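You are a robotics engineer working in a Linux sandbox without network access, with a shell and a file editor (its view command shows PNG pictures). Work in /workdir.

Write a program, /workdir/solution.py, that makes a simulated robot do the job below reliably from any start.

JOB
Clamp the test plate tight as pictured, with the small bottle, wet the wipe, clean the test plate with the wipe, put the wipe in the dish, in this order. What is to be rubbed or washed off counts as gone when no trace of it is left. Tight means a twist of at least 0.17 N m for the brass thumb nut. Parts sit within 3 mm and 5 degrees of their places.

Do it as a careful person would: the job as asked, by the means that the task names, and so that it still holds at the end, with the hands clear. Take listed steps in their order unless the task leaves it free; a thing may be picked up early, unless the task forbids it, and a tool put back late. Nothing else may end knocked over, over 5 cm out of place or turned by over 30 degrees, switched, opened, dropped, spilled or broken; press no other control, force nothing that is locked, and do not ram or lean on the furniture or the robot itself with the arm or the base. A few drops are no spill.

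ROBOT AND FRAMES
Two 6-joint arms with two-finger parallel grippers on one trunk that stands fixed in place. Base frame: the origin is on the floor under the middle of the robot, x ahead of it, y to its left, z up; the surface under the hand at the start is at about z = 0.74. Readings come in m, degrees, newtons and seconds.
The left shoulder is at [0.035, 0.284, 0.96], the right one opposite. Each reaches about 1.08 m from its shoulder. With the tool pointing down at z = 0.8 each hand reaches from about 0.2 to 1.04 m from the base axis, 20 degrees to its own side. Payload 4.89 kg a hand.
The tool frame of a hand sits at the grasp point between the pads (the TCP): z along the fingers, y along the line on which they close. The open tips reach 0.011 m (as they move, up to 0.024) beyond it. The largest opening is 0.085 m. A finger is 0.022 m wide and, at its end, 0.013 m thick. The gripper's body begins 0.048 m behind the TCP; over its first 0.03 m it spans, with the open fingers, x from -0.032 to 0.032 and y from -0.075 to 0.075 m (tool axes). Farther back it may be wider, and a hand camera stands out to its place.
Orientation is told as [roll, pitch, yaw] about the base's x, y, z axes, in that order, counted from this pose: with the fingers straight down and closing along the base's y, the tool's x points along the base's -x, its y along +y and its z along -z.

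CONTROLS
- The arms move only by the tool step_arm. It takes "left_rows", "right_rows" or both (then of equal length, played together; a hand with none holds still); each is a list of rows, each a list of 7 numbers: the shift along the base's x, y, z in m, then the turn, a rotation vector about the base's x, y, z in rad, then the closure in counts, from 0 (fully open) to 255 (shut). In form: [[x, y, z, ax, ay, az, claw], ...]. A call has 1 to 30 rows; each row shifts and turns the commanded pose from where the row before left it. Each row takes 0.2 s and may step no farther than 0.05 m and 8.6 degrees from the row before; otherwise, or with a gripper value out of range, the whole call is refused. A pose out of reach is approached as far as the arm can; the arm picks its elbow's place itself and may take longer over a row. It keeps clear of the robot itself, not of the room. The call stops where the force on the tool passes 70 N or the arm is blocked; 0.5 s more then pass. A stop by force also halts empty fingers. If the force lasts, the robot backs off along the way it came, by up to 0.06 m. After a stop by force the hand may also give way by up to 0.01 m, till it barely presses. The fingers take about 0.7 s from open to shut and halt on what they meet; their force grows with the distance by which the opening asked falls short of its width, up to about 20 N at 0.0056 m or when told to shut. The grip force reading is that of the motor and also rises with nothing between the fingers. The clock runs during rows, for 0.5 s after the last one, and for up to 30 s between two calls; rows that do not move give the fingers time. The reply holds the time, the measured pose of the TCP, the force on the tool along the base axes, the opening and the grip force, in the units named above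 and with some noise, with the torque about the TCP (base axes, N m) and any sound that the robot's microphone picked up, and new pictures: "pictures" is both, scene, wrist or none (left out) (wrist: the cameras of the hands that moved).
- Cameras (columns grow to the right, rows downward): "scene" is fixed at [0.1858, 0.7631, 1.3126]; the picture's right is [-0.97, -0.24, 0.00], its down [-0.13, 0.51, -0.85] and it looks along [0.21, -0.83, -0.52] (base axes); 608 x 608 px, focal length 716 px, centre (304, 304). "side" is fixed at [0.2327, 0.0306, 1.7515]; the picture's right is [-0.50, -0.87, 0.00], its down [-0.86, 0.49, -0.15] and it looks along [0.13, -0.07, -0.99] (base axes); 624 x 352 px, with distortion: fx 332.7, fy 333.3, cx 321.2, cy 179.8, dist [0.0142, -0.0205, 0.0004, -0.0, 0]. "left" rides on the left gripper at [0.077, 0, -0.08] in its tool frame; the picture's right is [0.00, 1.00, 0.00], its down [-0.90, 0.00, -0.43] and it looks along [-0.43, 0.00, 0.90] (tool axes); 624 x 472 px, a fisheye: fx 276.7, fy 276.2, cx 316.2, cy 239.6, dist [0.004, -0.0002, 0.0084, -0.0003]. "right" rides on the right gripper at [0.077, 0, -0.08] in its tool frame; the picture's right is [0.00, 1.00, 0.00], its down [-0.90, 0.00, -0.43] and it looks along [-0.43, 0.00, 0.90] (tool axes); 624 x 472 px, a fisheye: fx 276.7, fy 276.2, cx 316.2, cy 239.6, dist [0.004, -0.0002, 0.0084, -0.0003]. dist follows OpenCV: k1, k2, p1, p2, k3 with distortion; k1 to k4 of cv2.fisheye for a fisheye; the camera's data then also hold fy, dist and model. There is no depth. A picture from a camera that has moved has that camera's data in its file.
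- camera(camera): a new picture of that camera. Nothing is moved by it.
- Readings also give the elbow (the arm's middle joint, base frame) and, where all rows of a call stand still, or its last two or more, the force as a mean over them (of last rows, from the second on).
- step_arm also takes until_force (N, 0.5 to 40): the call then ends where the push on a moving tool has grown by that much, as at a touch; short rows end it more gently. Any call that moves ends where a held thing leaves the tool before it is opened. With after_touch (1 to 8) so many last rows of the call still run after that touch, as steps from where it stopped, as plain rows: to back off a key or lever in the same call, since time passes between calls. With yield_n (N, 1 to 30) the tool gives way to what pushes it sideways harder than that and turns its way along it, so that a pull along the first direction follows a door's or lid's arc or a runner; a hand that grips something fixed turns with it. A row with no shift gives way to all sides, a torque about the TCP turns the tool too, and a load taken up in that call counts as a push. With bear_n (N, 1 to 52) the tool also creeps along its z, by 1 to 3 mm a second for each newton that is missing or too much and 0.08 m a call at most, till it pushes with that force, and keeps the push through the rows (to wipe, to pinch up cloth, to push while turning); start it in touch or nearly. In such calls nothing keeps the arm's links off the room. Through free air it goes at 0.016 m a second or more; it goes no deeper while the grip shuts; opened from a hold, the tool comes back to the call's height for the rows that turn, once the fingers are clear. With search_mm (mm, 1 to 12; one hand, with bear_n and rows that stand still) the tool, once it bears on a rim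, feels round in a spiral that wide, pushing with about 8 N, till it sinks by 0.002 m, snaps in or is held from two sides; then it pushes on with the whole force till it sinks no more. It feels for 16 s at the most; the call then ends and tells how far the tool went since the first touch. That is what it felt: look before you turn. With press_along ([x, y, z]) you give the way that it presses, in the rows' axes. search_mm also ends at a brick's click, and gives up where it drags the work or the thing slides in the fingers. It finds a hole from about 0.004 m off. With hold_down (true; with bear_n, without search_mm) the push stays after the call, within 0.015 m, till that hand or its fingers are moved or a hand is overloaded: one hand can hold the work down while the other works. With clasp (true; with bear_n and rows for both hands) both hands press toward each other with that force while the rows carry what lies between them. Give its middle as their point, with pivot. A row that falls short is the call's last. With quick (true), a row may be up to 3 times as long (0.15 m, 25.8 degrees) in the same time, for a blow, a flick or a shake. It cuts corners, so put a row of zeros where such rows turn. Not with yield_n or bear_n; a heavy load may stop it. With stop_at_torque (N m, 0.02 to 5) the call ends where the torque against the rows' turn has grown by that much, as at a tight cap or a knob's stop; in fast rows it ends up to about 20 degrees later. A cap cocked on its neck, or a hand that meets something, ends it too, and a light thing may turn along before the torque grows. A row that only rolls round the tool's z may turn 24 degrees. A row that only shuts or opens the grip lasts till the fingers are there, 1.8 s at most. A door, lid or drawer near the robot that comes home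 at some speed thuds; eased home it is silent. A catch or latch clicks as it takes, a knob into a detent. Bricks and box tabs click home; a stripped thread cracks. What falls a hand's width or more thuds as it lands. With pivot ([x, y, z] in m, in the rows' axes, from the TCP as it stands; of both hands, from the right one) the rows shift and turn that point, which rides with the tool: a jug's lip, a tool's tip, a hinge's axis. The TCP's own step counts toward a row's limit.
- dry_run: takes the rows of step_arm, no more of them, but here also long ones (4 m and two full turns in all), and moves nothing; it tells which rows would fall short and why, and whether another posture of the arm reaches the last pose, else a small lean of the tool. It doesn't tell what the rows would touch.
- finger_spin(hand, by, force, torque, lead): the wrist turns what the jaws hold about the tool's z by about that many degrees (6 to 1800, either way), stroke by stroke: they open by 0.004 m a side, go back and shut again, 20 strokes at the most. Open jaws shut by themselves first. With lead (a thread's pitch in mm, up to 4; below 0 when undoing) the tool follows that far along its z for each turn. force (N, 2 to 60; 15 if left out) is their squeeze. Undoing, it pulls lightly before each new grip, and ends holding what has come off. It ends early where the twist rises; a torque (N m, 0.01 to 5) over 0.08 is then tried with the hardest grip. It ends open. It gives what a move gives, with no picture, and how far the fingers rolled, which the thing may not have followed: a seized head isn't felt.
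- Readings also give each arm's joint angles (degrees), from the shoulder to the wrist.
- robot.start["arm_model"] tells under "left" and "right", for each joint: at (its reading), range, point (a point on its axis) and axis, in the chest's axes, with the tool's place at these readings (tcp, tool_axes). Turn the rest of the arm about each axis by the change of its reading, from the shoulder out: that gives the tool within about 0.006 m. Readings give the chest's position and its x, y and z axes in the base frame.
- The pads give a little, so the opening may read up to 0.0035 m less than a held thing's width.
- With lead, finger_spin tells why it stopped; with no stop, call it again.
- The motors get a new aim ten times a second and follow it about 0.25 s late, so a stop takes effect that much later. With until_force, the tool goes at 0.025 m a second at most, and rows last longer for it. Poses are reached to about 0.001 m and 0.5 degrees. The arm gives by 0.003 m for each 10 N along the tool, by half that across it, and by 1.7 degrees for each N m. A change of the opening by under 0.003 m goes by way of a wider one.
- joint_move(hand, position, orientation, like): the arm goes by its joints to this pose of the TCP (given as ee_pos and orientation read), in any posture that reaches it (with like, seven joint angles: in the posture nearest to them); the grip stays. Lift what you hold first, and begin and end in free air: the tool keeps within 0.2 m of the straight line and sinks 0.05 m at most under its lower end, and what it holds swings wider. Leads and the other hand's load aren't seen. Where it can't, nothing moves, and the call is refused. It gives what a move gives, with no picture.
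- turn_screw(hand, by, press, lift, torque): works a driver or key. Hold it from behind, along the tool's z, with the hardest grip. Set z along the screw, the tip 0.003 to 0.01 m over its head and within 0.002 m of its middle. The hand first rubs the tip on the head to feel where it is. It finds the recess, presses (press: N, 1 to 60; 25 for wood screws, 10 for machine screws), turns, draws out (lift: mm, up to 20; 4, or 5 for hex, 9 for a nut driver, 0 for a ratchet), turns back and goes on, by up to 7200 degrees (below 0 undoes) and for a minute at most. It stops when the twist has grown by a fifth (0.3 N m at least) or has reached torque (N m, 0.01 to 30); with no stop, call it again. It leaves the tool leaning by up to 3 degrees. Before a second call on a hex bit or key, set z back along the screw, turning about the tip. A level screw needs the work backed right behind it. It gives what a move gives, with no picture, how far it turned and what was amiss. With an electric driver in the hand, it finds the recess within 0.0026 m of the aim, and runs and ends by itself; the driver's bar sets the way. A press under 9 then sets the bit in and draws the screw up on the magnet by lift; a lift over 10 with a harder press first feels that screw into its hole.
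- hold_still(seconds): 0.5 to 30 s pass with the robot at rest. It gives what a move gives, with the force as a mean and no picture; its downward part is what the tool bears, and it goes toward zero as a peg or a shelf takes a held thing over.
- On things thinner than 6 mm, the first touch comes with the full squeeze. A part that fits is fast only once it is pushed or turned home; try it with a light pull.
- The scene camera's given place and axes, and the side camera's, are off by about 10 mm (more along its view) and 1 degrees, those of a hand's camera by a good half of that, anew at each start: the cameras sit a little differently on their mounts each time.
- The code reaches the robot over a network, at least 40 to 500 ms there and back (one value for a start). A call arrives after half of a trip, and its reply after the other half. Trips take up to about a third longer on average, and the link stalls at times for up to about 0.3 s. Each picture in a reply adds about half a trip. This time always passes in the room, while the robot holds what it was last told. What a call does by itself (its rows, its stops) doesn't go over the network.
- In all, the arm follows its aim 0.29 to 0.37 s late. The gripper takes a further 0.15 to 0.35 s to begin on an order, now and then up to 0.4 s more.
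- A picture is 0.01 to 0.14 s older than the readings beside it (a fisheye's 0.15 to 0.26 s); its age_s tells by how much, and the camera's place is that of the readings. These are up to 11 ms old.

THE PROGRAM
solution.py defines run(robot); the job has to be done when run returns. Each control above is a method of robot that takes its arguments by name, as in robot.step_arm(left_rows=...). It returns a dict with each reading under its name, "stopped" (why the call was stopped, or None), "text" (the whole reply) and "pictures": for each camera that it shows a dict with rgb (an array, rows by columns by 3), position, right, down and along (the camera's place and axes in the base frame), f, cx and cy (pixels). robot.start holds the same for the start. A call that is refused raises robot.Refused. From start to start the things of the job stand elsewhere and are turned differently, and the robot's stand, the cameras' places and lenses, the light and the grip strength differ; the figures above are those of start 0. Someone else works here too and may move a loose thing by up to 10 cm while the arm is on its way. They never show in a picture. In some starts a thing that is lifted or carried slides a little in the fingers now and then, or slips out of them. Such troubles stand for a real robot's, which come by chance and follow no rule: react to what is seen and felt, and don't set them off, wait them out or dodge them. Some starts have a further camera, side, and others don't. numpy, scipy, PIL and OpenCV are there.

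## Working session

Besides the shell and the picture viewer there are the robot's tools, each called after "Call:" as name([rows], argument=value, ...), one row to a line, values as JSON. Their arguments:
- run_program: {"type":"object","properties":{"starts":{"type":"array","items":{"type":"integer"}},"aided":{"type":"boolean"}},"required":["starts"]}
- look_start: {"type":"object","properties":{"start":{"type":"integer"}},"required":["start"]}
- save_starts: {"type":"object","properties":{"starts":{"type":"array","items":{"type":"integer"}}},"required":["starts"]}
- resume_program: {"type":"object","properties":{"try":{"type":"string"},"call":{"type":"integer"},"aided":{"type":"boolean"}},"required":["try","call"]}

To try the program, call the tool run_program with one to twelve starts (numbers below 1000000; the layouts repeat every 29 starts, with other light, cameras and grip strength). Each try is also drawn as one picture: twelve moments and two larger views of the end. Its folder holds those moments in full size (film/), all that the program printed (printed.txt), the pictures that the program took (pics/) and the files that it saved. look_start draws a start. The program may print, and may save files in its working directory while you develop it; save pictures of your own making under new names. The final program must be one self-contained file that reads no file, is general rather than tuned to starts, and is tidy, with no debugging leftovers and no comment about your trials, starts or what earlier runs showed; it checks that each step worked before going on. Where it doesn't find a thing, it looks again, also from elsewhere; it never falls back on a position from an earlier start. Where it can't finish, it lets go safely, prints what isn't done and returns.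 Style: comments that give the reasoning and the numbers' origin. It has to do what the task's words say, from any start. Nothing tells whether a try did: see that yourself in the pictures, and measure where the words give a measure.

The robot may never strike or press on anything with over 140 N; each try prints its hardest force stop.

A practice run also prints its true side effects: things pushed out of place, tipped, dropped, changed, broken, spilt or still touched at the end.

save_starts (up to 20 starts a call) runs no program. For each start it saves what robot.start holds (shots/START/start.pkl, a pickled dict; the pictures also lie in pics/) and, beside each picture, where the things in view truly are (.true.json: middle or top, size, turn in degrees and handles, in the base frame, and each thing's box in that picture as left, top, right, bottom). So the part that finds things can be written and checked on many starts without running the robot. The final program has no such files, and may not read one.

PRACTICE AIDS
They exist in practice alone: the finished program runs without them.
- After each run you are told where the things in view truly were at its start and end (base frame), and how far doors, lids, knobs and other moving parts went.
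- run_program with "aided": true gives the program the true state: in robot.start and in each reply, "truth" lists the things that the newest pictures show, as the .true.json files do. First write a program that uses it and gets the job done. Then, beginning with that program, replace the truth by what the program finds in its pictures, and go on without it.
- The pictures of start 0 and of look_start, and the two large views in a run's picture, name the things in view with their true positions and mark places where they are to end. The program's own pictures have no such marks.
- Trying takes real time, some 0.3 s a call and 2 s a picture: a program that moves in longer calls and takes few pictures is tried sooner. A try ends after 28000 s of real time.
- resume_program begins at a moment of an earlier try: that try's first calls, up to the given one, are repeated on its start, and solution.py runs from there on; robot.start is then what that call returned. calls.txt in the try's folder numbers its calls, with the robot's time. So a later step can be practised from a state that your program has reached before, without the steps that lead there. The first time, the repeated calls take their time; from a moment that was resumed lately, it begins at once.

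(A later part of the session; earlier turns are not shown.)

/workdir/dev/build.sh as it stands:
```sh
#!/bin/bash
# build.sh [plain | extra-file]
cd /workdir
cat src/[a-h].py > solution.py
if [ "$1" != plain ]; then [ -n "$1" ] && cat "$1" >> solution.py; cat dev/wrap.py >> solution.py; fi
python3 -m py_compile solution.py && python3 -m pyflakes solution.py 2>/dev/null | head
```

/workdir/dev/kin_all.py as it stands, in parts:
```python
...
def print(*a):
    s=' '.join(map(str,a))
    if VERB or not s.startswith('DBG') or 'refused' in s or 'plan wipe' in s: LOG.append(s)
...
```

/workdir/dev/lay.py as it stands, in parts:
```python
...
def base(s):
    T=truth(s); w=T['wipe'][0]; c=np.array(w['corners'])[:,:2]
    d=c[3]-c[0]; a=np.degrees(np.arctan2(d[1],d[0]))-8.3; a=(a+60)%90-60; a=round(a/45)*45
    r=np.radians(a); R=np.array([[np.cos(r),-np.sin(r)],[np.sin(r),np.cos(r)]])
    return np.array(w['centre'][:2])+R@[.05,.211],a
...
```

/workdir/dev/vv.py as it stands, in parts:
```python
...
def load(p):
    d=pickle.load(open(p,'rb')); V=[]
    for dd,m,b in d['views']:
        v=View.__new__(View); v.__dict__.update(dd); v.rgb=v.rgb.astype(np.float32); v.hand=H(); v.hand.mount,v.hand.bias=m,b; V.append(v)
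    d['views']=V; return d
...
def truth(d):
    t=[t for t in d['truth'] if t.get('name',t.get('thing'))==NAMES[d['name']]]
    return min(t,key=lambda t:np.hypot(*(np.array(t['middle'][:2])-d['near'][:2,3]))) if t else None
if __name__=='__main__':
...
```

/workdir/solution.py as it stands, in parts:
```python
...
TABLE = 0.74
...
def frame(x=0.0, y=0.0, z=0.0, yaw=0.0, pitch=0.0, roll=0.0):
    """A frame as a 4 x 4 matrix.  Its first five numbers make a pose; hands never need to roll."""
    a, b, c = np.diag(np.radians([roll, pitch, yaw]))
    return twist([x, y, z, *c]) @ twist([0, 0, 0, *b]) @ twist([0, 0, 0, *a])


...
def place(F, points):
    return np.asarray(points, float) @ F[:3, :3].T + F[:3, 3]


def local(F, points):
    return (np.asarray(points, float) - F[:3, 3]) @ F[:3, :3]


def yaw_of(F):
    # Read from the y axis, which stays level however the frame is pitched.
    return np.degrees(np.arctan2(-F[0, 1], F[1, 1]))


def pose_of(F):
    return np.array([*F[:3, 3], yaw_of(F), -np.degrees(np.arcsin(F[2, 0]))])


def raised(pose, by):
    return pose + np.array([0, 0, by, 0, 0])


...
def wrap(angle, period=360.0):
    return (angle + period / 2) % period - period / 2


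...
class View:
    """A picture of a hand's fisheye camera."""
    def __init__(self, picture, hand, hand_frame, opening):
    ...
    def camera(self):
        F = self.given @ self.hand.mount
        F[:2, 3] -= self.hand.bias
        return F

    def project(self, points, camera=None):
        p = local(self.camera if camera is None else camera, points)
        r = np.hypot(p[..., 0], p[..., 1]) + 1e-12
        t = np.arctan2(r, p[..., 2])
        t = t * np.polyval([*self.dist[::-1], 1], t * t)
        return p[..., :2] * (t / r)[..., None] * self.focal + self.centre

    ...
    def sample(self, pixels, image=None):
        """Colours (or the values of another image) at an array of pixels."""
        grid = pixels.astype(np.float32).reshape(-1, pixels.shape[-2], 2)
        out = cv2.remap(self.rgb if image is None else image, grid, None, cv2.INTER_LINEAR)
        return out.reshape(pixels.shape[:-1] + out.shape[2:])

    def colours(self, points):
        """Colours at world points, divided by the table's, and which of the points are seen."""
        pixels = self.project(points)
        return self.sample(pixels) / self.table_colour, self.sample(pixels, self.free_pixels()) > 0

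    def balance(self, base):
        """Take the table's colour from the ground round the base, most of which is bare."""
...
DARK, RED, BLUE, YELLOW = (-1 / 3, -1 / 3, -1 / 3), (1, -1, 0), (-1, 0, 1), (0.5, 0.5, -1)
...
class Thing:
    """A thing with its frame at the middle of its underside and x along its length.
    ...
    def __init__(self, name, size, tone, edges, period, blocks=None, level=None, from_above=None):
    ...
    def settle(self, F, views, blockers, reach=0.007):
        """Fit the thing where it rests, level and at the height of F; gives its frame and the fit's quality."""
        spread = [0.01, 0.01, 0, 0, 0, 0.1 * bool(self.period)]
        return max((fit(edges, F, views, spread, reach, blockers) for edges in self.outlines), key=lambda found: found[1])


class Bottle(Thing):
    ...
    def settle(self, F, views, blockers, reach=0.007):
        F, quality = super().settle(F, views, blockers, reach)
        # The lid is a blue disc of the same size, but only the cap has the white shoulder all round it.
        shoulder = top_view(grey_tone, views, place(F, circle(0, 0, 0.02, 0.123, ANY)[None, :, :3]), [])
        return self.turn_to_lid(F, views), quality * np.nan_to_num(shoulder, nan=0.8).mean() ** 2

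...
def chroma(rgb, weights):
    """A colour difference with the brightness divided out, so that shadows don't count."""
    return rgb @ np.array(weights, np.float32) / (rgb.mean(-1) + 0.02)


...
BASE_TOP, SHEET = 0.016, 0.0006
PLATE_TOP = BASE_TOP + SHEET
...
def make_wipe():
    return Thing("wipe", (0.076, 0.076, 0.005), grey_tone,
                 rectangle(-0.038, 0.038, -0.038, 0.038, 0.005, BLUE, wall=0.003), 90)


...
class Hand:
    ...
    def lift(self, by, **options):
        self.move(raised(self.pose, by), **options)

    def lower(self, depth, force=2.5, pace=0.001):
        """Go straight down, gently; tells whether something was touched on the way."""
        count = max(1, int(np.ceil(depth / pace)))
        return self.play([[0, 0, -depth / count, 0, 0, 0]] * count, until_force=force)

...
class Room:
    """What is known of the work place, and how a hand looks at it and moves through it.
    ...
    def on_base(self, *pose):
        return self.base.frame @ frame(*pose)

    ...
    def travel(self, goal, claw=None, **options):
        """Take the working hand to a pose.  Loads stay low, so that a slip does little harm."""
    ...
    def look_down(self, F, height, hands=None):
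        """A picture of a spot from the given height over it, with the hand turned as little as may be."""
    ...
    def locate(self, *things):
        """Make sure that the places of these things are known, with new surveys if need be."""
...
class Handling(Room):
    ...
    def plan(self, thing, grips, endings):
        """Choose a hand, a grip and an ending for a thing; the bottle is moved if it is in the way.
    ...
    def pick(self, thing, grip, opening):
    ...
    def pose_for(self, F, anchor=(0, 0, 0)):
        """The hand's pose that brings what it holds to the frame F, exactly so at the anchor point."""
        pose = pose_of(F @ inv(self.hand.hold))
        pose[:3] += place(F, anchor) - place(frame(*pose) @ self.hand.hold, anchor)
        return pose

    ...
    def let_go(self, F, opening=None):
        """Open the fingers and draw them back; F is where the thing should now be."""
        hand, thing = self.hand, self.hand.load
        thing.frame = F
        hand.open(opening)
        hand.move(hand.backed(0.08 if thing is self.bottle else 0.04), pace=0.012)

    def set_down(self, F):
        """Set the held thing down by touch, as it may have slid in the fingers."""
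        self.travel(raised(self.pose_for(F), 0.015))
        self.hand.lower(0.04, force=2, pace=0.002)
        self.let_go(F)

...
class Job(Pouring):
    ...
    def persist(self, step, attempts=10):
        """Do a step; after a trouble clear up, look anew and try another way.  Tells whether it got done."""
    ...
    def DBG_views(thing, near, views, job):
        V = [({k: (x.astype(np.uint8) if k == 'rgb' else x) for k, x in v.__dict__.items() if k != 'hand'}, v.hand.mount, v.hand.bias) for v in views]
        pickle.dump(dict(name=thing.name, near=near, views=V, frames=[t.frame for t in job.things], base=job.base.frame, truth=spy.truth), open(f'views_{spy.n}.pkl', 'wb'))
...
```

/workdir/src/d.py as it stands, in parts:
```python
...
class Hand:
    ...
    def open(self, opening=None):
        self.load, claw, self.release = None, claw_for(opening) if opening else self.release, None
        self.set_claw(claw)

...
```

View /workdir/pics/m.png

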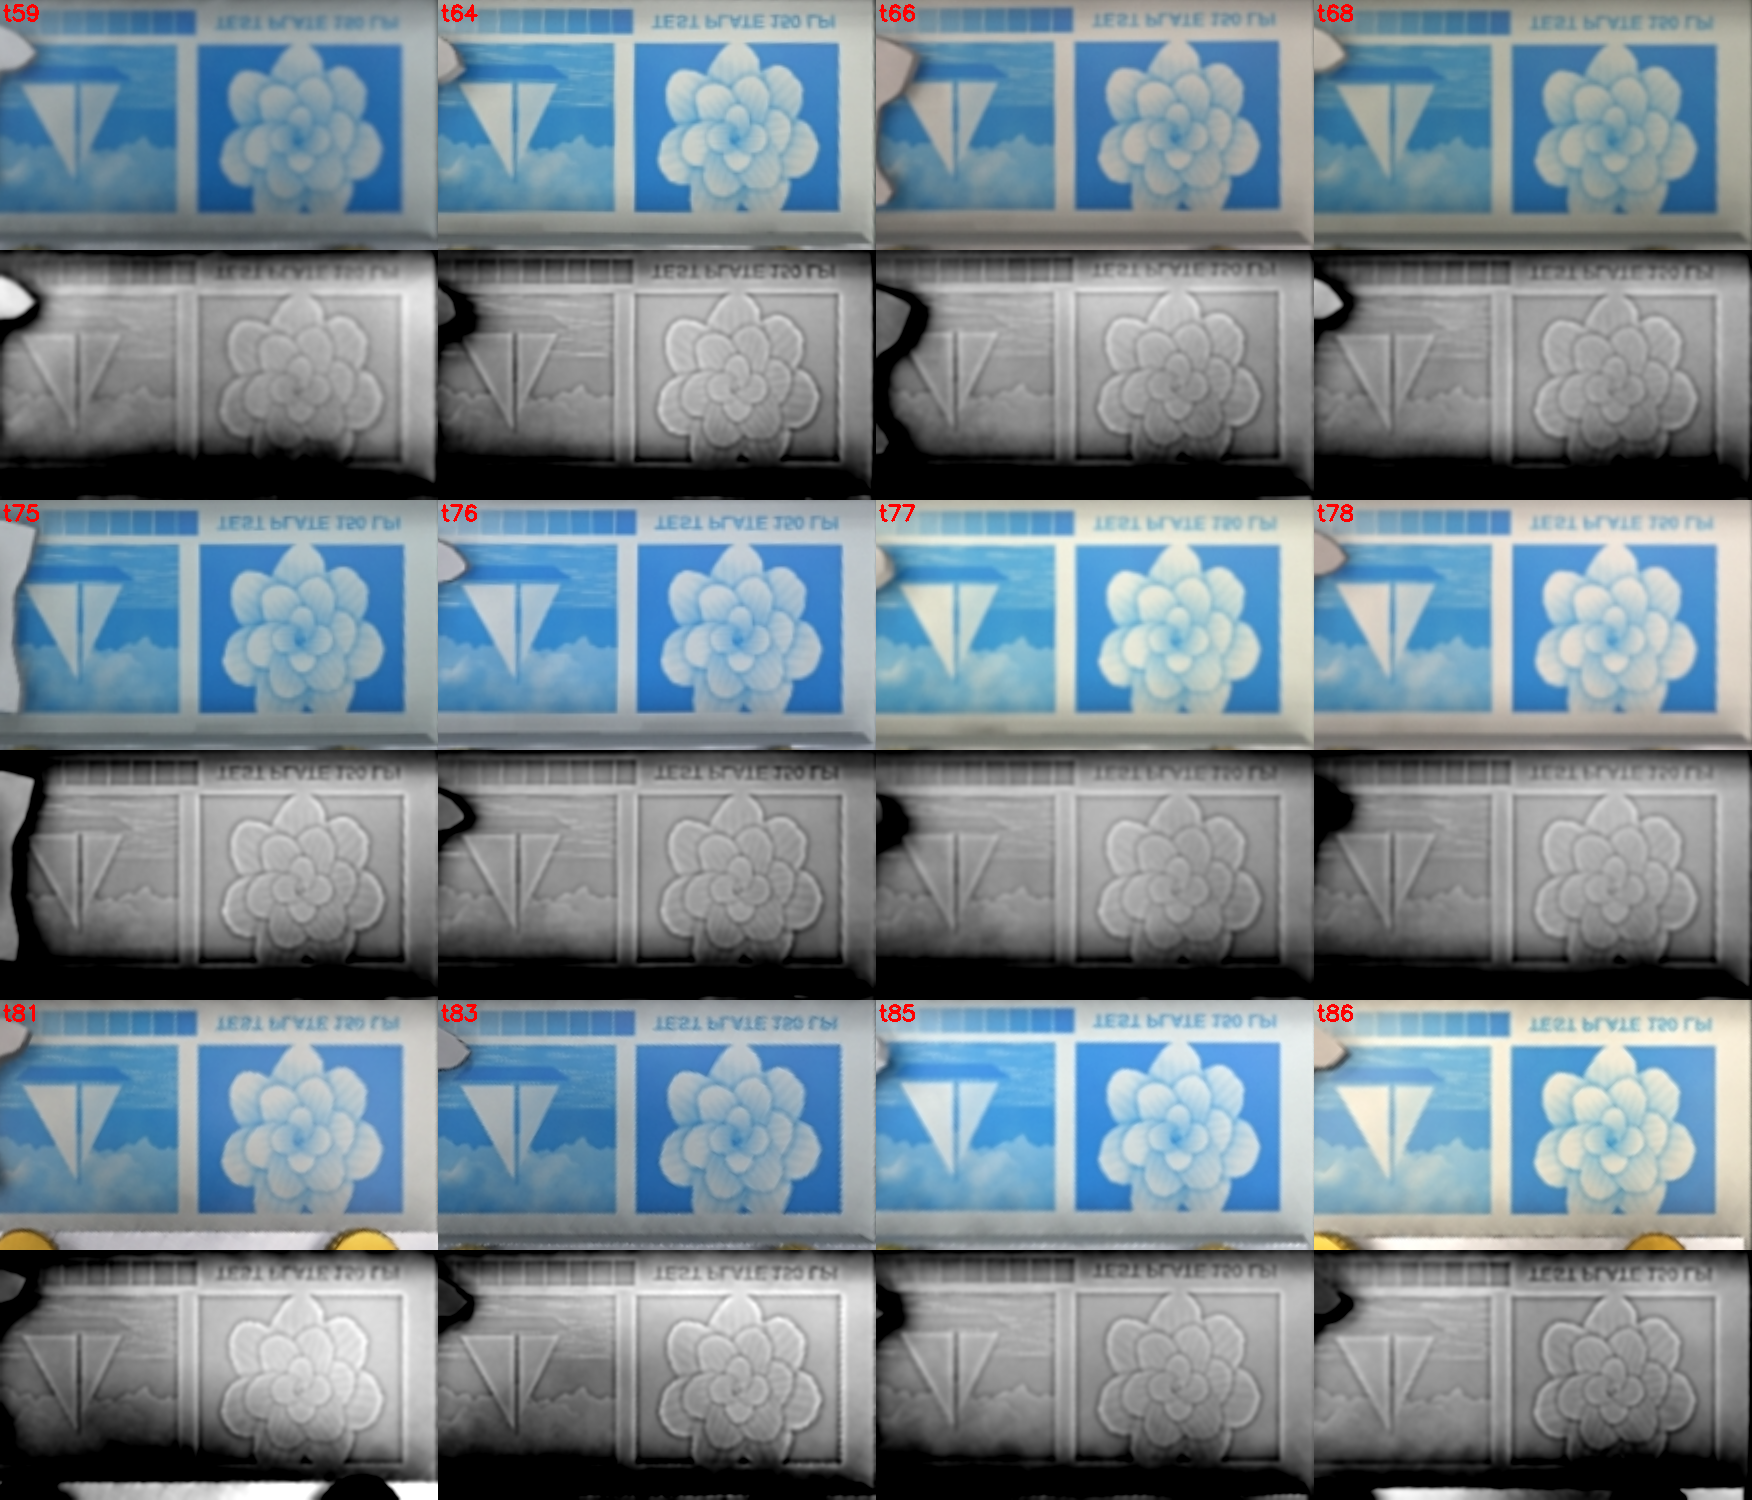

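```bash
cd /workdir && sed -i "s/t\['middle'\]/t['centre']/g" dev/vv.py && python3 dev/vv.py runs/060_start104/views_163.pkl runs/059_start1/views_94.pkl runs/059_start19/views_168.pkl
```

```text
runs/060_start104/views_163.pkl red bar {'name': 'tail clamp bar', 'centre': [0.545, 0.308, 0.749], 'size': [0.24, 0.018, 0.015], 'yaw': -90.0, 'tilt': 90, 'foot_top_z': [0.74, 0.758]}
runs/059_start1/views_94.pkl silver bar {'name': 'head clamp bar', 'centre': [0.519, -0.035, 0.768], 'size': [0.19, 0.022, 0.013], 'yaw': 90.0, 'tilt': 90, 'foot_top_z': [0.757, 0.779]}
runs/059_start19/views_168.pkl red bar {'name': 'tail clamp bar', 'centre': [0.389, -0.056, 0.777], 'size': [0.24, 0.018, 0.015], 'yaw': -90.0, 'tilt': 90, 'foot_top_z': [0.768, 0.786]}
```

View /workdir/pics/m.png

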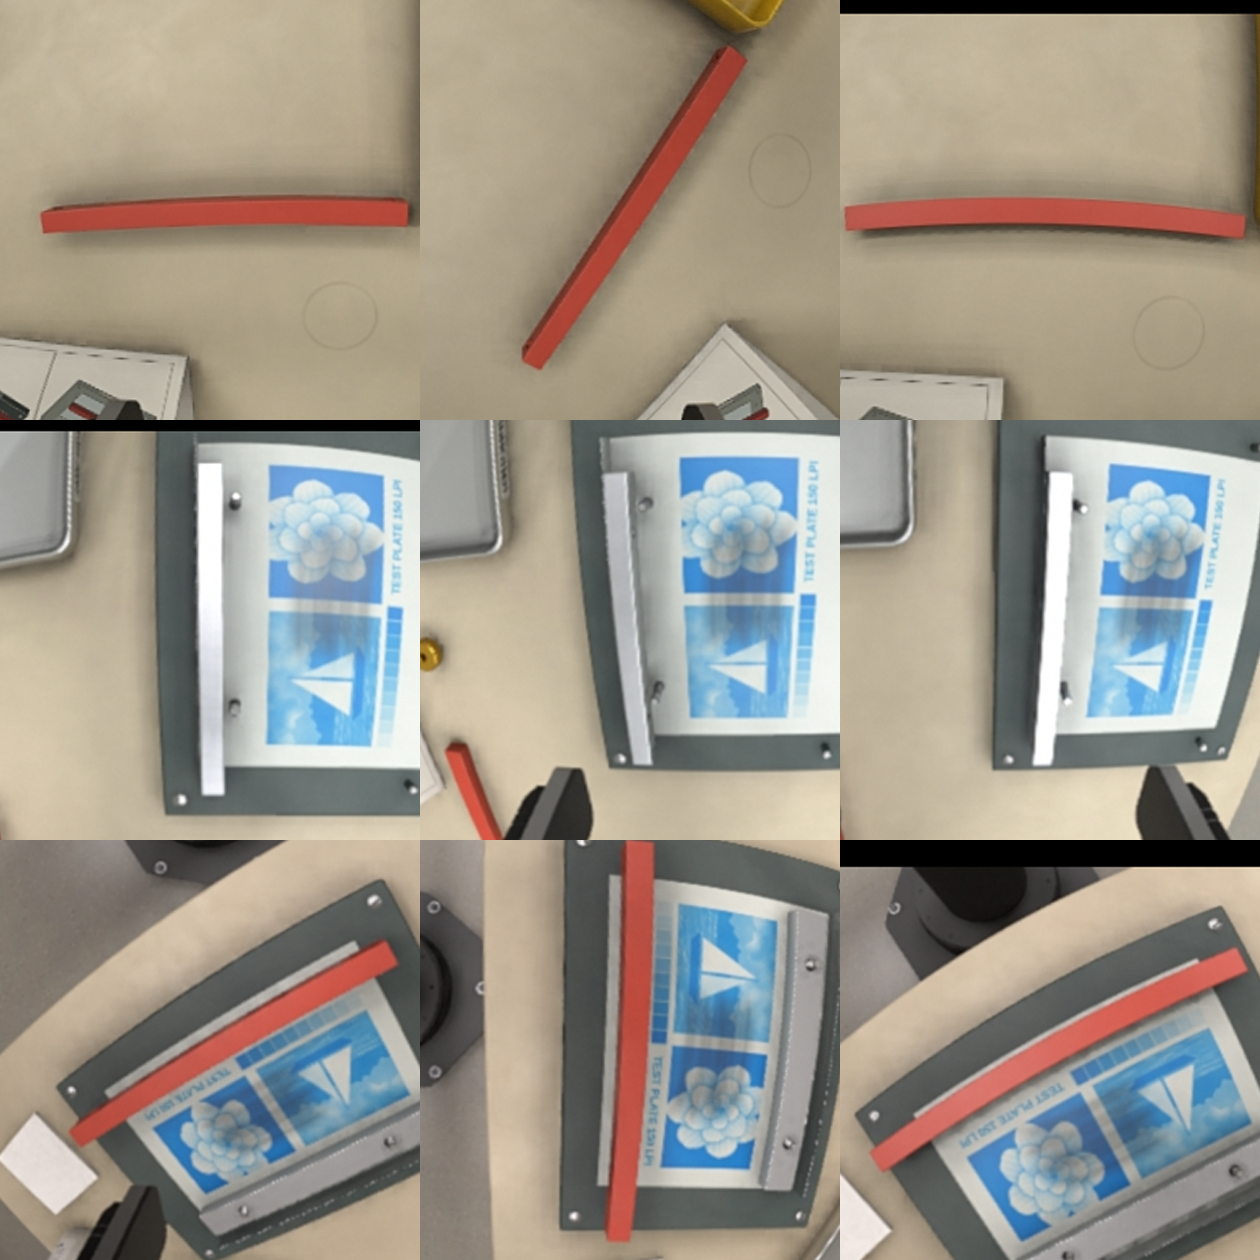

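```bash
cd /workdir && cat > dev/x_tip.py <<'E'

def run(robot):
    job = Job(robot)
    NAMES = {'plate': 'test plate', 'silver bar': 'head clamp bar', 'red bar': 'tail clamp bar', 'nut': 'brass thumb nut'}
    def see(thing, near, height):
        views = [job.look_down(near @ frame(yaw=turn) @ frame(0.06), height) for turn in (0, 120, 240)]
        DBG_views(thing, near, views, job)
        t = min((t for t in SPY.truth if t['name'] == NAMES[thing.name]), key=lambda t: np.hypot(*(np.array(t['centre'][:2]) - near[:2, 3])))
        print('SEEN', thing.name, local(job.base.frame, t['centre']).round(4), t['yaw'], t.get('tilt'))
        return t
    Job.check = lambda *a, **k: None
    def tip(bar, size, over):
        w, h = bar.size[1:]
        grips = [(0, frame(0, 0, 0.029, yaw), w) for yaw in (0, 180)]
        yaw0 = wrap(yaw_of(bar.frame) - yaw_of(job.base.frame))
        edge = (0, 0.135 + over, BASE_TOP, 0 if abs(yaw0) < 90 else 180)
        grip, opening, _, _ = job.plan(bar, grips, lambda grip: [(0, [pose_of(job.on_base(*edge) @ grip)], None)])
        job.pick(bar, grip, opening)
        F = job.on_base(*edge)
        job.travel(raised(job.pose_for(F), 0.012), pace=0.025)
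        job.hand.lower(0.03, force=2)
        job.hand.lift(0.001)
        job.let_go(F, 0.07)
        t = see(bar, frame(*F[:2, 3], TABLE, yaw_of(F)), 0.2)
        side = abs(t.get('tilt', 0) - 90) < 45
        s = (size[0], size[2], size[1]) if side else size
        Thing.__init__(bar, bar.name, s, bar.tone, bar.edges, 180)
        bar.frame = frame(*t['centre'][:2], t['centre'][2] - s[2] / 2, yaw_of(F) + wrap(t['yaw'] - yaw_of(F), 180))
    def nut_turn(nut, F, axis_yaw):
        # F: centre of the nut; the closing line stays the same
        centre = frame(z=0.0075)
        nut.frame = F @ inv(centre)
        grips = [(0, centre @ frame(yaw=axis_yaw + yaw) @ frame(z=0.001, pitch=-45 * s) @ frame(z=0.017), 0.025) for yaw, s in ((0, 1), (180, -1))]
        def endings(grip):
            s = np.sign(pose_of(grip)[4])
            return [(0, [pose_of(job.on_base(-0.01, 0, PLATE_TOP + 0.014, yaw, -45 * s) @ frame(z=0.017))], None) for yaw in range(0, 360, 90)]
        grip, opening, leg, _ = job.plan(nut, grips, endings)
        job.pick(nut, grip, opening)
        job.travel(raised(leg[0], 0.012), pace=0.025)
        job.hand.lower(0.03, force=2)
        job.let_go(job.on_base(-0.01, 0, PLATE_TOP))
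        t = see(nut, job.on_base(-0.01, 0, 0), 0.13)
        return frame(*t['centre']), leg[0][3] + (0 if leg[0][4] > 0 else 180)
    job.persist(job.get_acquainted, 2); job.persist(job.mount_plate, 2)
    Job.measure_hold, hold0 = (lambda s: print('DBG opening', s.hand.opening)), Job.measure_hold
    try:
        nut = job.nuts[0]; F, yaw = nut.frame @ frame(z=0.0075), 0
        F[:3, :3] = job.base.frame[:3, :3]
        for k in range(4):
            F, yaw = nut_turn(nut, F, yaw)
    except Trouble as t:
        print('Trouble', t); job.persist(job.recover, 1)
    for bar in (job.tail_bar, job.head_bar):
        size = tuple(bar.size); home = bar.frame
        try:
            for over in (0.003, 0.0015, 0.003, 0.0045, 0.003):
                tip(bar, size, over)
            if bar is job.tail_bar:
                grip, opening, _, _ = job.plan(bar, [(0, frame(0, 0, 0.029, yaw), 0.018) for yaw in (0, 180)], lambda grip: [(0, [pose_of(home @ grip)], None)])
                job.pick(bar, grip, opening); job.set_down(home)
        except Trouble as t:
            print('Trouble', t); job.persist(job.recover, 1)
    Job.check = Room.check
    if job.wipe.frame is None: job.persist(lambda: job.locate(job.wipe), 3)
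    job.persist(job.wet_wipe, 1); job.persist(job.recover, 1)
E
sed -i 's/^    Job.check = lambda \*a, \*\*k: None$//; s/^    Job.measure_hold, hold0/    Job.check = lambda *a, **k: None\n&/' dev/x_tip.py; dev/build.sh dev/x_tip.py; grep -n "Job.check" solution.py
```

```text
2043:    Job.check = lambda *a, **k: None
2062:    Job.check = Room.check
```

Call:
run_program(starts=[88,35], aided=true)

```text
start 88: the program ran to its end; ended at 482 s after 211 calls; force stops 0; side effects: none; picture: runs/061_start88/film.png
truly, at the start (base frame, m): test plate middle [0.402, 0.211, 0.749], turned -93.0 degrees; head clamp bar middle [0.563, 0.244, 0.746], turned 109.0 degrees; tail clamp bar middle [0.699, 0.199, 0.747], turned -91.0 degrees; brass thumb nut middle [0.695, -0.011, 0.747], turned 131.0 degrees; brass thumb nut middle [0.471, -0.256, 0.747], turned -116.0 degrees; small bottle middle [0.545, -0.262, 0.813], turned 15.0 degrees; wipe middle [0.402, -0.26, 0.743]; waste top [0.655, -0.15, 0.744], turned -90.0 degrees; small bottle flip lid middle [0.537, -0.233, 0.902], turned to 130.0 degrees (shut 0.0, open 140.0); small bottle cap middle [0.545, -0.262, 0.88], turned 15.0 degrees; dish middle [0.655, -0.15, 0.751], turned -90.0 degrees; leaflet middle [0.837, -0.074, 0.873], turned -88.0 degrees; scrap tray middle [0.502, 0.455, 0.757], turned -90.0 degrees; keeper cap middle [0.502, 0.59, 0.874], turned -90.0 degrees
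truly, at the end (base frame, m): test plate middle [0.453, -0.049, 0.765], turned -90.0 degrees; head clamp bar middle [0.51, 0.237, 0.746], turned 73.0 degrees; tail clamp bar middle [0.453, 0.103, 0.749], turned -180.0 degrees; brass thumb nut middle [0.695, -0.011, 0.747], turned 131.0 degrees; brass thumb nut middle [0.471, -0.256, 0.747], turned -116.0 degrees; small bottle middle [0.543, -0.261, 0.813], turned 18.0 degrees; wipe middle [0.402, -0.26, 0.743]; waste top [0.655, -0.15, 0.744], turned -90.0 degrees; small bottle cap middle [0.543, -0.261, 0.88], turned 18.0 degrees; small bottle flip lid middle [0.533, -0.231, 0.902], turned to 130.1 degrees (shut 0.0, open 140.0); dish middle [0.655, -0.15, 0.751], turned -90.0 degrees; leaflet middle [0.837, -0.074, 0.873], turned -88.0 degrees; keeper cap middle [0.502, 0.59, 0.874], turned -90.0 degrees; gum pipe middle [0.502, 0.695, 0.853], turned -90.0 degrees; steel roller middle [0.502, 0.695, 0.819], turned -90.0 degrees; new blue roller middle [0.502, 0.695, 0.786], turned -90.0 degrees
truly, parts that move: small bottle flip lid turns from 0 (shut) to 140 (open) degrees: 130 at the start, 130 to 130.1 on the way, 130.1 at the end
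[45 118s] Trouble: stopped in row 8 (left hand): the held thing left the tool; the commanded pose is now the measured one
[80 199s] Trouble the fingers met something beside the nut
[102 245s] SEEN red bar [-0.0028  0.1677  0.007 ] -179.0 180
[122 278s] SEEN red bar [0.0012 0.1687 0.007 ] -179.0 0
[142 310s] SEEN red bar [0.0012 0.1677 0.007 ] -180.0 180
[150 323s] Trouble stopped in row 5 (left hand): the held thing left the tool; the commanded pose is now the measured one
[168 377s] Trouble stopped in row 13 (left hand): the held thing left the tool; the commanded pose is now the measured one
[207 474s] Trouble: the wipe is not under the bottle

start 35: the program ran to its end; ended at 520 s after 234 calls; force stops 0; side effects: none; picture: runs/061_start35/film.png
truly, at the start (base frame, m): test plate middle [0.42, 0.206, 0.749], turned 14.0 degrees; head clamp bar middle [0.568, 0.241, 0.746], turned -88.0 degrees; tail clamp bar middle [0.612, 0.219, 0.747], turned -92.0 degrees; brass thumb nut middle [0.686, 0.29, 0.747], turned 119.0 degrees; brass thumb nut middle [0.677, 0.07, 0.747], turned -146.0 degrees; small bottle middle [0.532, -0.277, 0.813], turned -37.0 degrees; wipe middle [0.402, -0.26, 0.743]; waste top [0.628, -0.156, 0.744], turned -93.0 degrees; small bottle flip lid middle [0.55, -0.252, 0.902], turned to 130.0 degrees (shut 0.0, open 140.0); small bottle cap middle [0.532, -0.277, 0.88], turned -37.0 degrees; dish middle [0.628, -0.156, 0.751], turned -93.0 degrees; keeper cap middle [0.502, 0.59, 0.874], turned -90.0 degrees; scrap tray middle [0.502, 0.455, 0.757], turned -90.0 degrees; leaflet middle [0.819, -0.002, 0.873], turned -87.0 degrees; leaflet middle [0.791, 0.695, 0.873], turned -90.0 degrees; gum pipe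 middle [0.502, 0.695, 0.853], turned -90.0 degrees
truly, at the end (base frame, m): test plate middle [0.452, -0.051, 0.765], turned -90.0 degrees; head clamp bar middle [0.452, 0.088, 0.764], turned -1.0 degrees; tail clamp bar middle [0.452, 0.103, 0.749], turned -179.0 degrees; brass thumb nut middle [0.686, 0.29, 0.747], turned 119.0 degrees; brass thumb nut middle [0.677, 0.07, 0.747], turned -146.0 degrees; small bottle middle [0.53, -0.278, 0.813], turned -38.0 degrees; wipe middle [0.402, -0.26, 0.742]; waste top [0.628, -0.156, 0.744], turned -93.0 degrees; small bottle cap middle [0.53, -0.278, 0.88], turned -38.0 degrees; small bottle flip lid middle [0.549, -0.254, 0.902], turned to 130.1 degrees (shut 0.0, open 140.0); dish middle [0.628, -0.156, 0.751], turned -93.0 degrees
truly, parts that move: small bottle flip lid turns from 0 (shut) to 140 (open) degrees: 130 at the start, 130 to 130.1 on the way, 130.1 at the end
[59 160s] Trouble the fingers met something beside the nut
[81 208s] SEEN red bar [-0.0003  0.1689  0.007 ] -180.0 180
[101 244s] SEEN red bar [-0.0002  0.1529  0.009 ] -179.0 90
[101 244s] Trouble no way to take the red bar
[122 291s] SEEN silver bar [0.0008 0.1369 0.024 ] -1.0 5
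[142 327s] SEEN silver bar [0.0008 0.1359 0.024 ] 0.0 5
[162 362s] SEEN silver bar [0.0008 0.1369 0.024 ] -1.0 6
[182 398s] SEEN silver bar [0.0008 0.1379 0.024 ] -1.0 6
[202 433s] SEEN silver bar [-0.0002  0.1379  0.024 ] -1.0 6
```

```bash
cd /workdir; ls runs/061_start35/views* runs/061_start88/views*; python3 dev/vv.py runs/061_start35/views_81.pkl runs/061_start35/views_122.pkl  runs/061_start35/views_101.pkl; grep -n "opening\|stopped" runs/061_start88/dbg.txt | head -20
```

```text
runs/061_start35/views_101.pkl
runs/061_start35/views_122.pkl
runs/061_start35/views_142.pkl
runs/061_start35/views_162.pkl
runs/061_start35/views_182.pkl
runs/061_start35/views_202.pkl
runs/061_start35/views_81.pkl
runs/061_start88/views_102.pkl
runs/061_start88/views_122.pkl
runs/061_start88/views_142.pkl
runs/061_start88/views_159.pkl
runs/061_start88/views_177.pkl
runs/061_start88/views_54.pkl
runs/061_start35/views_81.pkl red bar {'name': 'tail clamp bar', 'centre': [0.452, 0.119, 0.747], 'size': [0.24, 0.018, 0.015], 'yaw': -180.0, 'tilt': 180, 'foot_top_z': [0.74, 0.755]}
runs/061_start35/views_122.pkl silver bar {'name': 'head clamp bar', 'centre': [0.453, 0.087, 0.764], 'size': [0.19, 0.022, 0.013], 'yaw': -1.0, 'tilt': 5, 'foot_top_z': [0.756, 0.771]}
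runs/061_start35/views_101.pkl red bar {'name': 'tail clamp bar', 'centre': [0.452, 0.103, 0.749], 'size': [0.24, 0.018, 0.015], 'yaw': -179.0, 'tilt': 90, 'foot_top_z': [0.74, 0.758]}
19:[45 p22 118s] DBG stopped stopped in row 8 (left hand): the held thing left the tool; the commanded pose is now the measured one
20:[45 p22 118s] Trouble: stopped in row 8 (left hand): the held thing left the tool; the commanded pose is now the measured one
40:[90 p35 221s] DBG opening 0.0182
43:[110 p41 258s] DBG opening 0.0179
46:[130 p47 290s] DBG opening 0.018
49:[150 p53 323s] DBG stopped stopped in row 5 (left hand): the held thing left the tool; the commanded pose is now the measured one
50:[150 p53 323s] Trouble stopped in row 5 (left hand): the held thing left the tool; the commanded pose is now the measured one
54:[167 p59 374s] DBG opening 0.0217
55:[168 p59 377s] DBG stopped stopped in row 13 (left hand): the held thing left the tool; the commanded pose is now the measured one
56:[168 p59 377s] Trouble stopped in row 13 (left hand): the held thing left the tool; the commanded pose is now the measured one
```

View /workdir/pics/m.png

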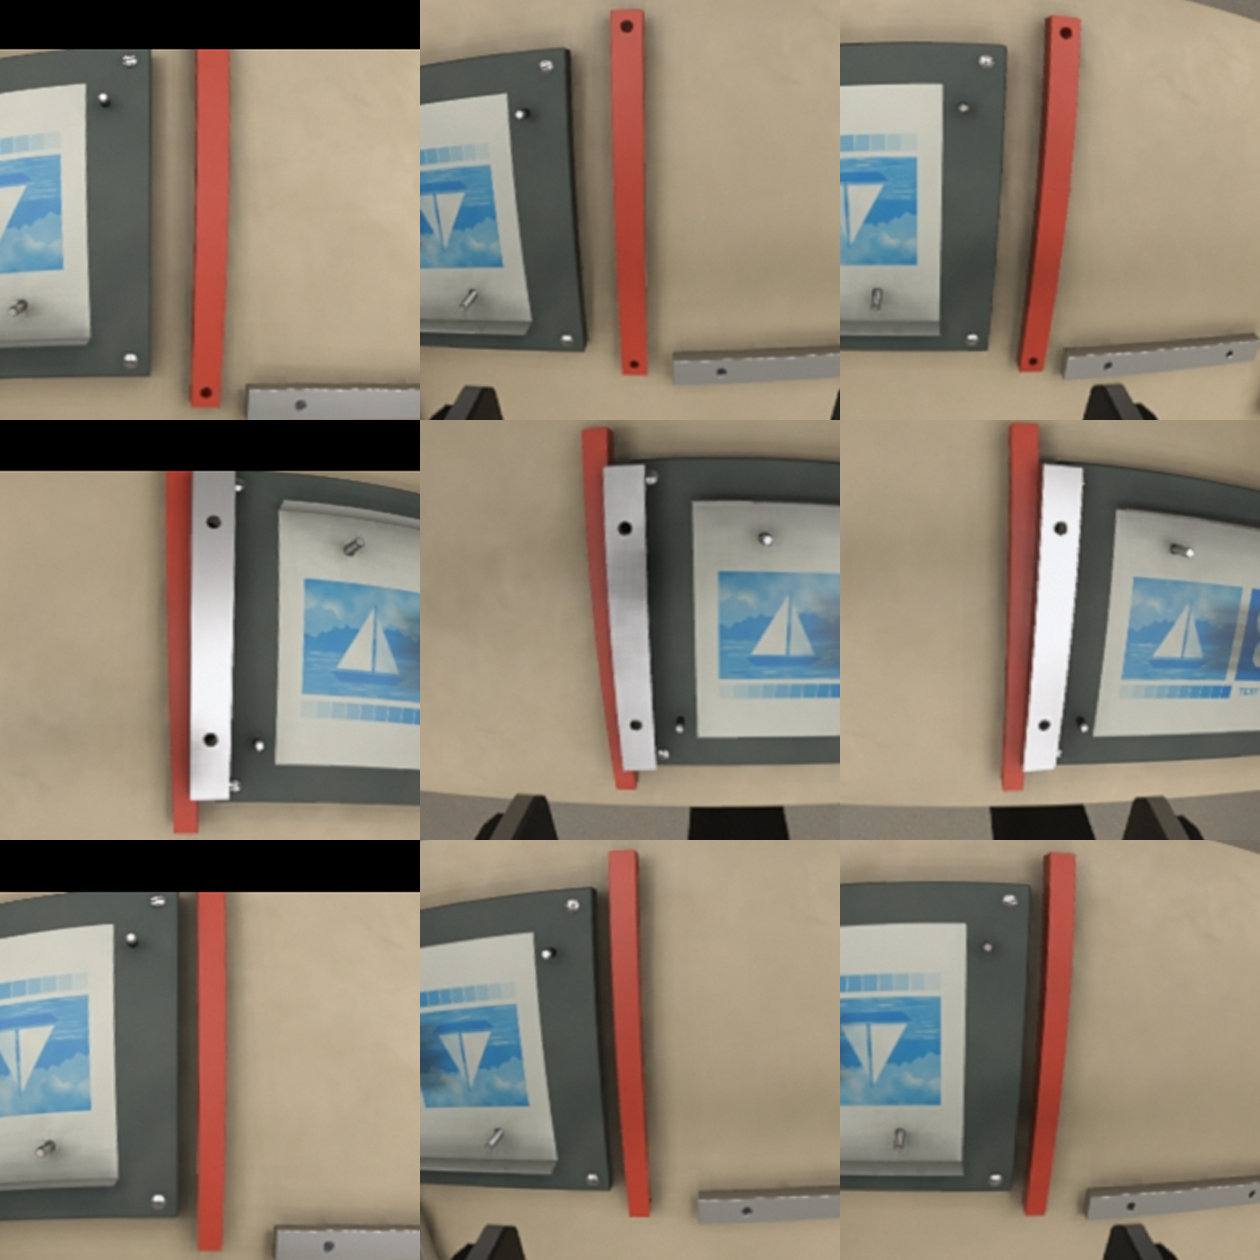

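```bash
cd /workdir && cat dev/pp.py | head -20; grep -n "wipe\|cover" runs/061_start88/dbg.txt; ls runs/061_start88/pics | grep png | tr '\n' ' '
```

```text
import glob,sys
from PIL import Image
import numpy as np
# pp.py run n n n ... : montage of the program's pictures by their number
P=[p for p in sorted(glob.glob(f'/workdir/runs/{sys.argv[1]}/pics/*.png')) if '/000_' not in p]
I=[np.array(Image.open(P[int(i)-1]).convert('RGB')) for i in sys.argv[2:]]
n=2 if len(I) in (2,4) else min(3,len(I))
while len(I)%n: I.append(0*I[0])
Image.fromarray(np.vstack([np.hstack(I[i:i+n]) for i in range(0,len(I),n)])).save('/workdir/pics/m.png')
10:[36 p18 71s] DBG find wipe merit 0.00 None
59:[187 p67 423s] DBG find wipe merit 0.98 [ 0.4021 -0.2602  0.74    8.0472 -0.    ]
60:[189 p68 429s] DBG check wipe q=0.97 moved [0.1 0.7 0. ] -0.03
63:[193 p70 435s] DBG check wipe q=0.97 moved [ 0.1 -0.2  0. ] -0.01
73:[207 p72 474s] DBG cover 0.3038739 200
74:[207 p72 474s] Trouble: the wipe is not under the bottle
000_left.png 000_right.png 000_scene.png 000_side.png 001_right.png 002_left.png 006_right.png 009_right.png 011_right.png 014_right.png 016_right.png 019_right.png 021_right.png 024_right.png 028_left.png 030_left.png 033_left.png 035_left.png 038_left.png 040_left.png 043_left.png 046_left.png 049_left.png 050_left.png 057_left.png 058_left.png 064_left.png 066_left.png 069_left.png 072_left.png 073_left.png 079_left.png 080_left.png 094_left.png 096_left.png 098_left.png 105_left.png 106_left.png 112_left.png 121_left.png 123_left.png 125_left.png 128_left.png 129_left.png 134_left.png 143_left.png 145_left.png 148_left.png 150_left.png 151_left.png 156_left.png 165_left.png 167_left.png 170_left.png 172_left.png 173_left.png 178_left.png 184_left.png 186_left.png 188_left.png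 191_left.png 192_left.png 197_left.png 204_left.png 206_left.png 208_left.png 211_left.png 213_left.png 215_left.png 217_left.png 219_left.png 221_left.png 224_left.png 226_left.png 229_right.png 241_right.png 
```

```bash
cd /workdir && python3 dev/pp.py 061_start88 5 9 66 69 70 72; python3 - <<'E'
from PIL import Image
import numpy as np
im=np.array(Image.open('/workdir/pics/m.png')); print(im.shape)
E
```

```text
(944, 1872, 3)
```

View /workdir/pics/m.png

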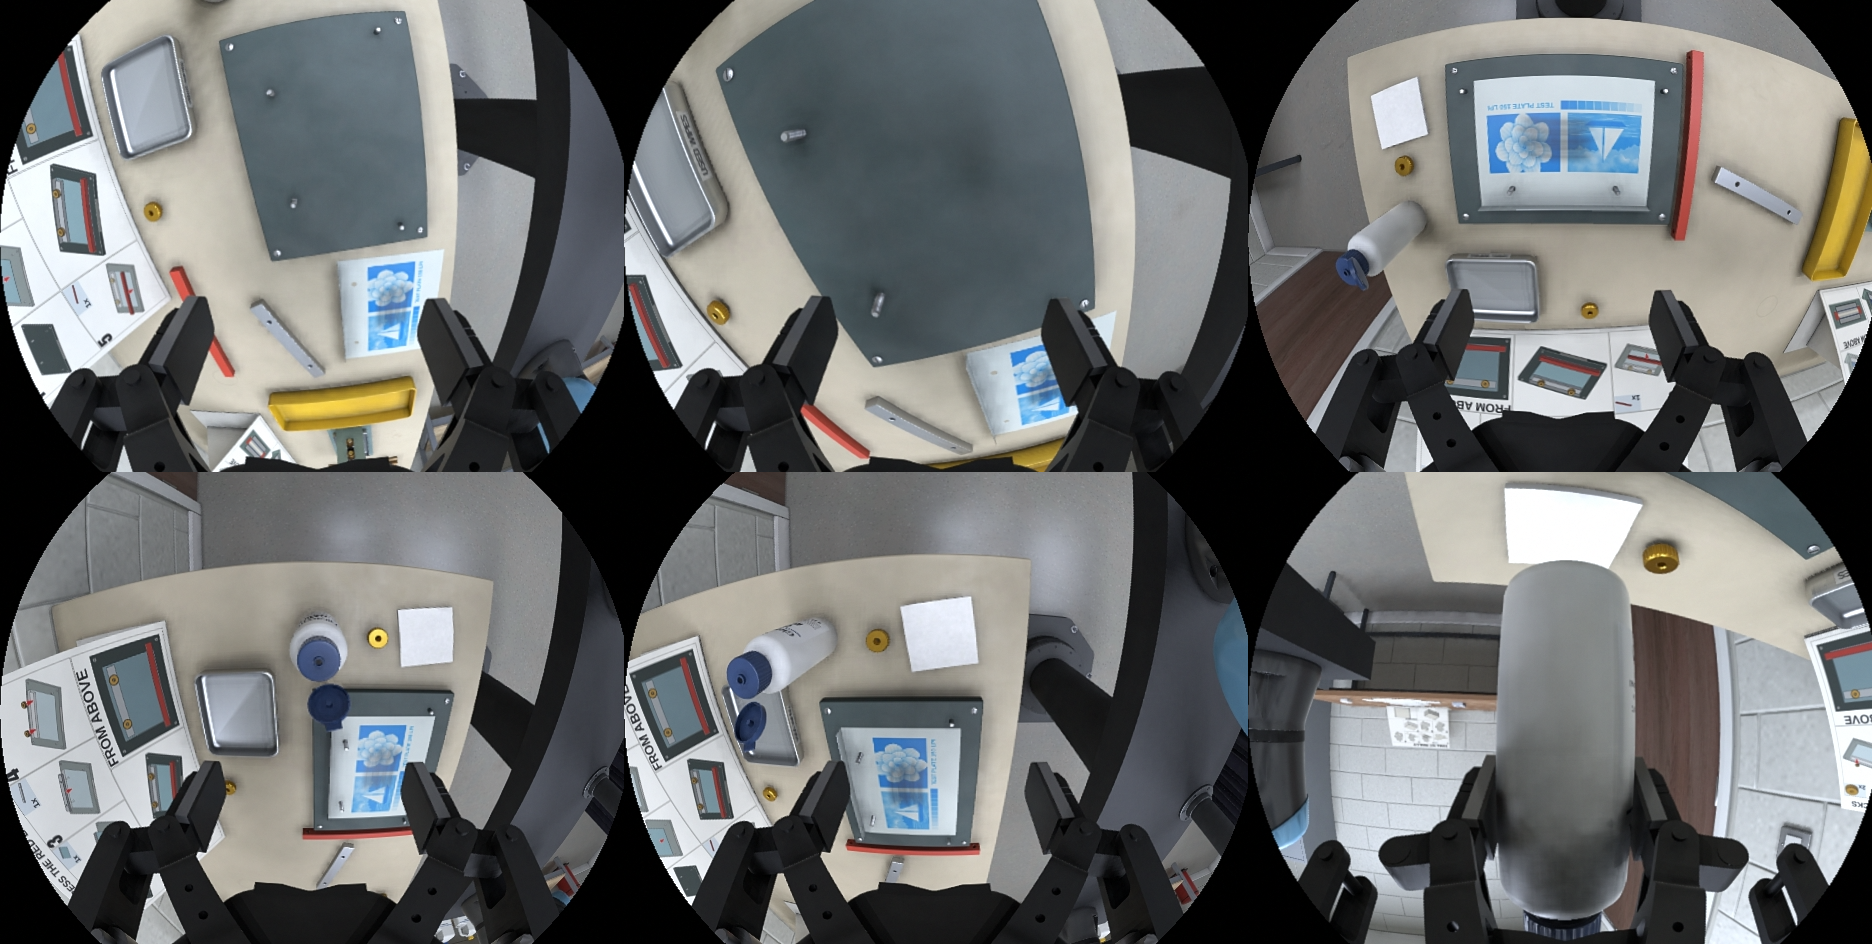

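```bash
cd /workdir && cat runs/061_start88/pics/011_right.json; echo; sed -n 1,14p runs/061_start88/dbg.txt; cat > dev/rv.py <<'E'
import sys,pickle,glob,json,numpy as np,cv2
exec(open('/workdir/solution.py').read().split('# ======== practice')[0])
class H: pass
CAM=np.eye(4); CAM[:3,:3]=np.array([[0,1,0],[0.9,0,0.43],[0.43,0,-0.9]]).T; CAM[:3,3]=[-0.077,0,0.08]
def views_of(run):
    fits=pickle.load(open(f'/workdir/runs/{run}/fits.pkl','rb')); hands={}
    for s in ('left','right'):
        h=hands[s]=H(); h.side=s; h.tint=None; f=[f for f in fits if f['side']==s and f['by']!='<listcomp>']
        h.mount,h.bias=(f[-1]['mount'],f[-1]['bias']) if f else (np.eye(4),np.zeros(2))
    V=[]
    for p in sorted(glob.glob(f'/workdir/runs/{run}/pics/*.png')):
        if '/000_' in p: continue
        d=json.load(open(p[:-3]+'json')); d['rgb']=cv2.imread(p)[...,::-1]; s=p.split('_')[-1][:-4]
        v=View(d,hands[s],None,0.085); v.hand_frame=v.given@inv(CAM); V.append(v)
    return V
E
python3 - <<'E'
exec(open('/workdir/dev/rv.py').read())
V=views_of('061_start88'); base=frame(0.452,-0.05,TABLE)
w=make_wipe(); W=frame(0.402,-0.26,TABLE,8)
u,v_=np.mgrid[-0.03:0.031:0.004,-0.03:0.031:0.004]; sp=place(W,np.stack([u,v_,0*u+.004],-1))
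for i,v in enumerate(V[:18]+V[69:72]):
    v.balance(base); rgb,seen=v.colours(sp)
    if seen.mean()>0.3: print(i,v.hand.side,v.table_colour.round(),np.median(v.sample(v.project(sp))[seen],0).round(),np.median(chroma(rgb,BLUE)[seen]).round(3),w.settle(W,[v],[])[1].round(2), (v.camera[:3,3]-W[:3,3]).round(2))
E
```

```text
{"position": [0.4647, -0.0834, 1.0625], "right": [-0.9828, 0.1849, 0.0004], "down": [0.167, 0.8863, 0.4321], "along": [0.0796, 0.4247, -0.9019], "f": 276.7, "cx": 316.2, "cy": 239.6, "fy": 276.2, "dist": [0.004, -0.0002, 0.0084, -0.0003], "model": "fisheye", "age_s": 0.161}
[13 p7 24s] DBG calibrate right q=1.00 base [ 0.4517 -0.05    0.74    0.1076 -0.    ] bias [0.63 0.21]
[13 p7 24s] DBG find bottle merit 0.40 [  0.5451  -0.2632   0.74   108.1076  -0.    ]
[19 p10 38s] DBG calibrate right q=1.00 base [ 0.4519 -0.0499  0.74    0.0372 -0.    ] bias [0.63 0.22]
[30 p15 58s] DBG calibrate left q=1.00 base [ 0.4519 -0.0497  0.74    0.051  -0.    ] bias [ 0.8  -0.38]
[36 p18 71s] DBG calibrate left q=1.00 base [ 0.452  -0.0497  0.74    0.0442 -0.    ] bias [ 0.9  -0.41]
[36 p18 71s] DBG find bottle merit 0.42 [  0.545   -0.2634   0.74   104.0442  -0.    ]
[36 p18 71s] DBG find red bar merit 0.75 [ 0.6986  0.1996  0.74   89.2404 -0.    ]
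[36 p18 71s] DBG find plate merit 0.80 [  0.4016   0.2111   0.74   -93.4274  -0.    ]
[36 p18 71s] DBG find dish merit 0.84 [ 0.6543 -0.1499  0.74   90.2534 -0.    ]
[36 p18 71s] DBG find wipe merit 0.00 None
[36 p18 71s] DBG find silver bar merit 0.83 [  0.5621   0.2436   0.74   109.4597  -0.    ]
[36 p18 71s] DBG find nut merit 0.89 [ 0.6956 -0.0105  0.74    0.0442 -0.    ]
[36 p18 71s] DBG find nut merit 0.86 [ 0.4708 -0.256   0.74    0.0442 -0.    ]
[36 p18 71s] DBG wedge 0.0000
0 right [225. 221. 208.] [255. 255. 255.] 0.076 0.49 [-0.06  0.04  0.44]
1 left [174. 168. 156.] [205. 210. 220.] 0.176 0.97 [-0.06  0.48  0.45]
2 right [200. 197. 185.] [255. 255. 255.] 0.076 0.49 [ 0.02 -0.01  0.34]
3 right [214. 211. 198.] [255. 255. 255.] 0.076 0.27 [0.13 0.06 0.37]
5 right [213. 209. 197.] [255. 255. 255.] 0.076 0.0 [0.02 0.21 0.32]
6 right [193. 189. 179.] [255. 255. 255.] 0.076 0.49 [0.06 0.25 0.32]
7 right [212. 209. 197.] [255. 255. 255.] 0.076 0.36 [0.02 0.31 0.18]
9 right [203. 200. 188.] [255. 255. 255.] 0.076 0.49 [-0.02  0.21  0.18]
10 left [184. 178. 166.] [243. 249. 255.] 0.15 0.97 [0.02 0.43 0.35]
11 left [187. 181. 168.] [243. 249. 255.] 0.149 0.97 [0.13 0.36 0.38]
12 left [158. 153. 142.] [218. 223. 234.] 0.175 0.97 [0.07 0.25 0.33]
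13 left [176. 171. 158.] [235. 240. 252.] 0.175 0.97 [0.02 0.21 0.33]
16 left [171. 165. 153.] [223. 229. 240.] 0.175 0.55 [0.02 0.32 0.19]
17 left [163. 158. 147.] [209. 214. 224.] 0.175 0.49 [-0.04  0.22  0.19]
18 left [182. 176. 163.] [226. 231. 242.] 0.176 0.97 [-0.   -0.05  0.31]Traceback (most recent call last):
  File "<stdin>", line 7, in <module>
AttributeError: 'float' object has no attribute 'round'
```

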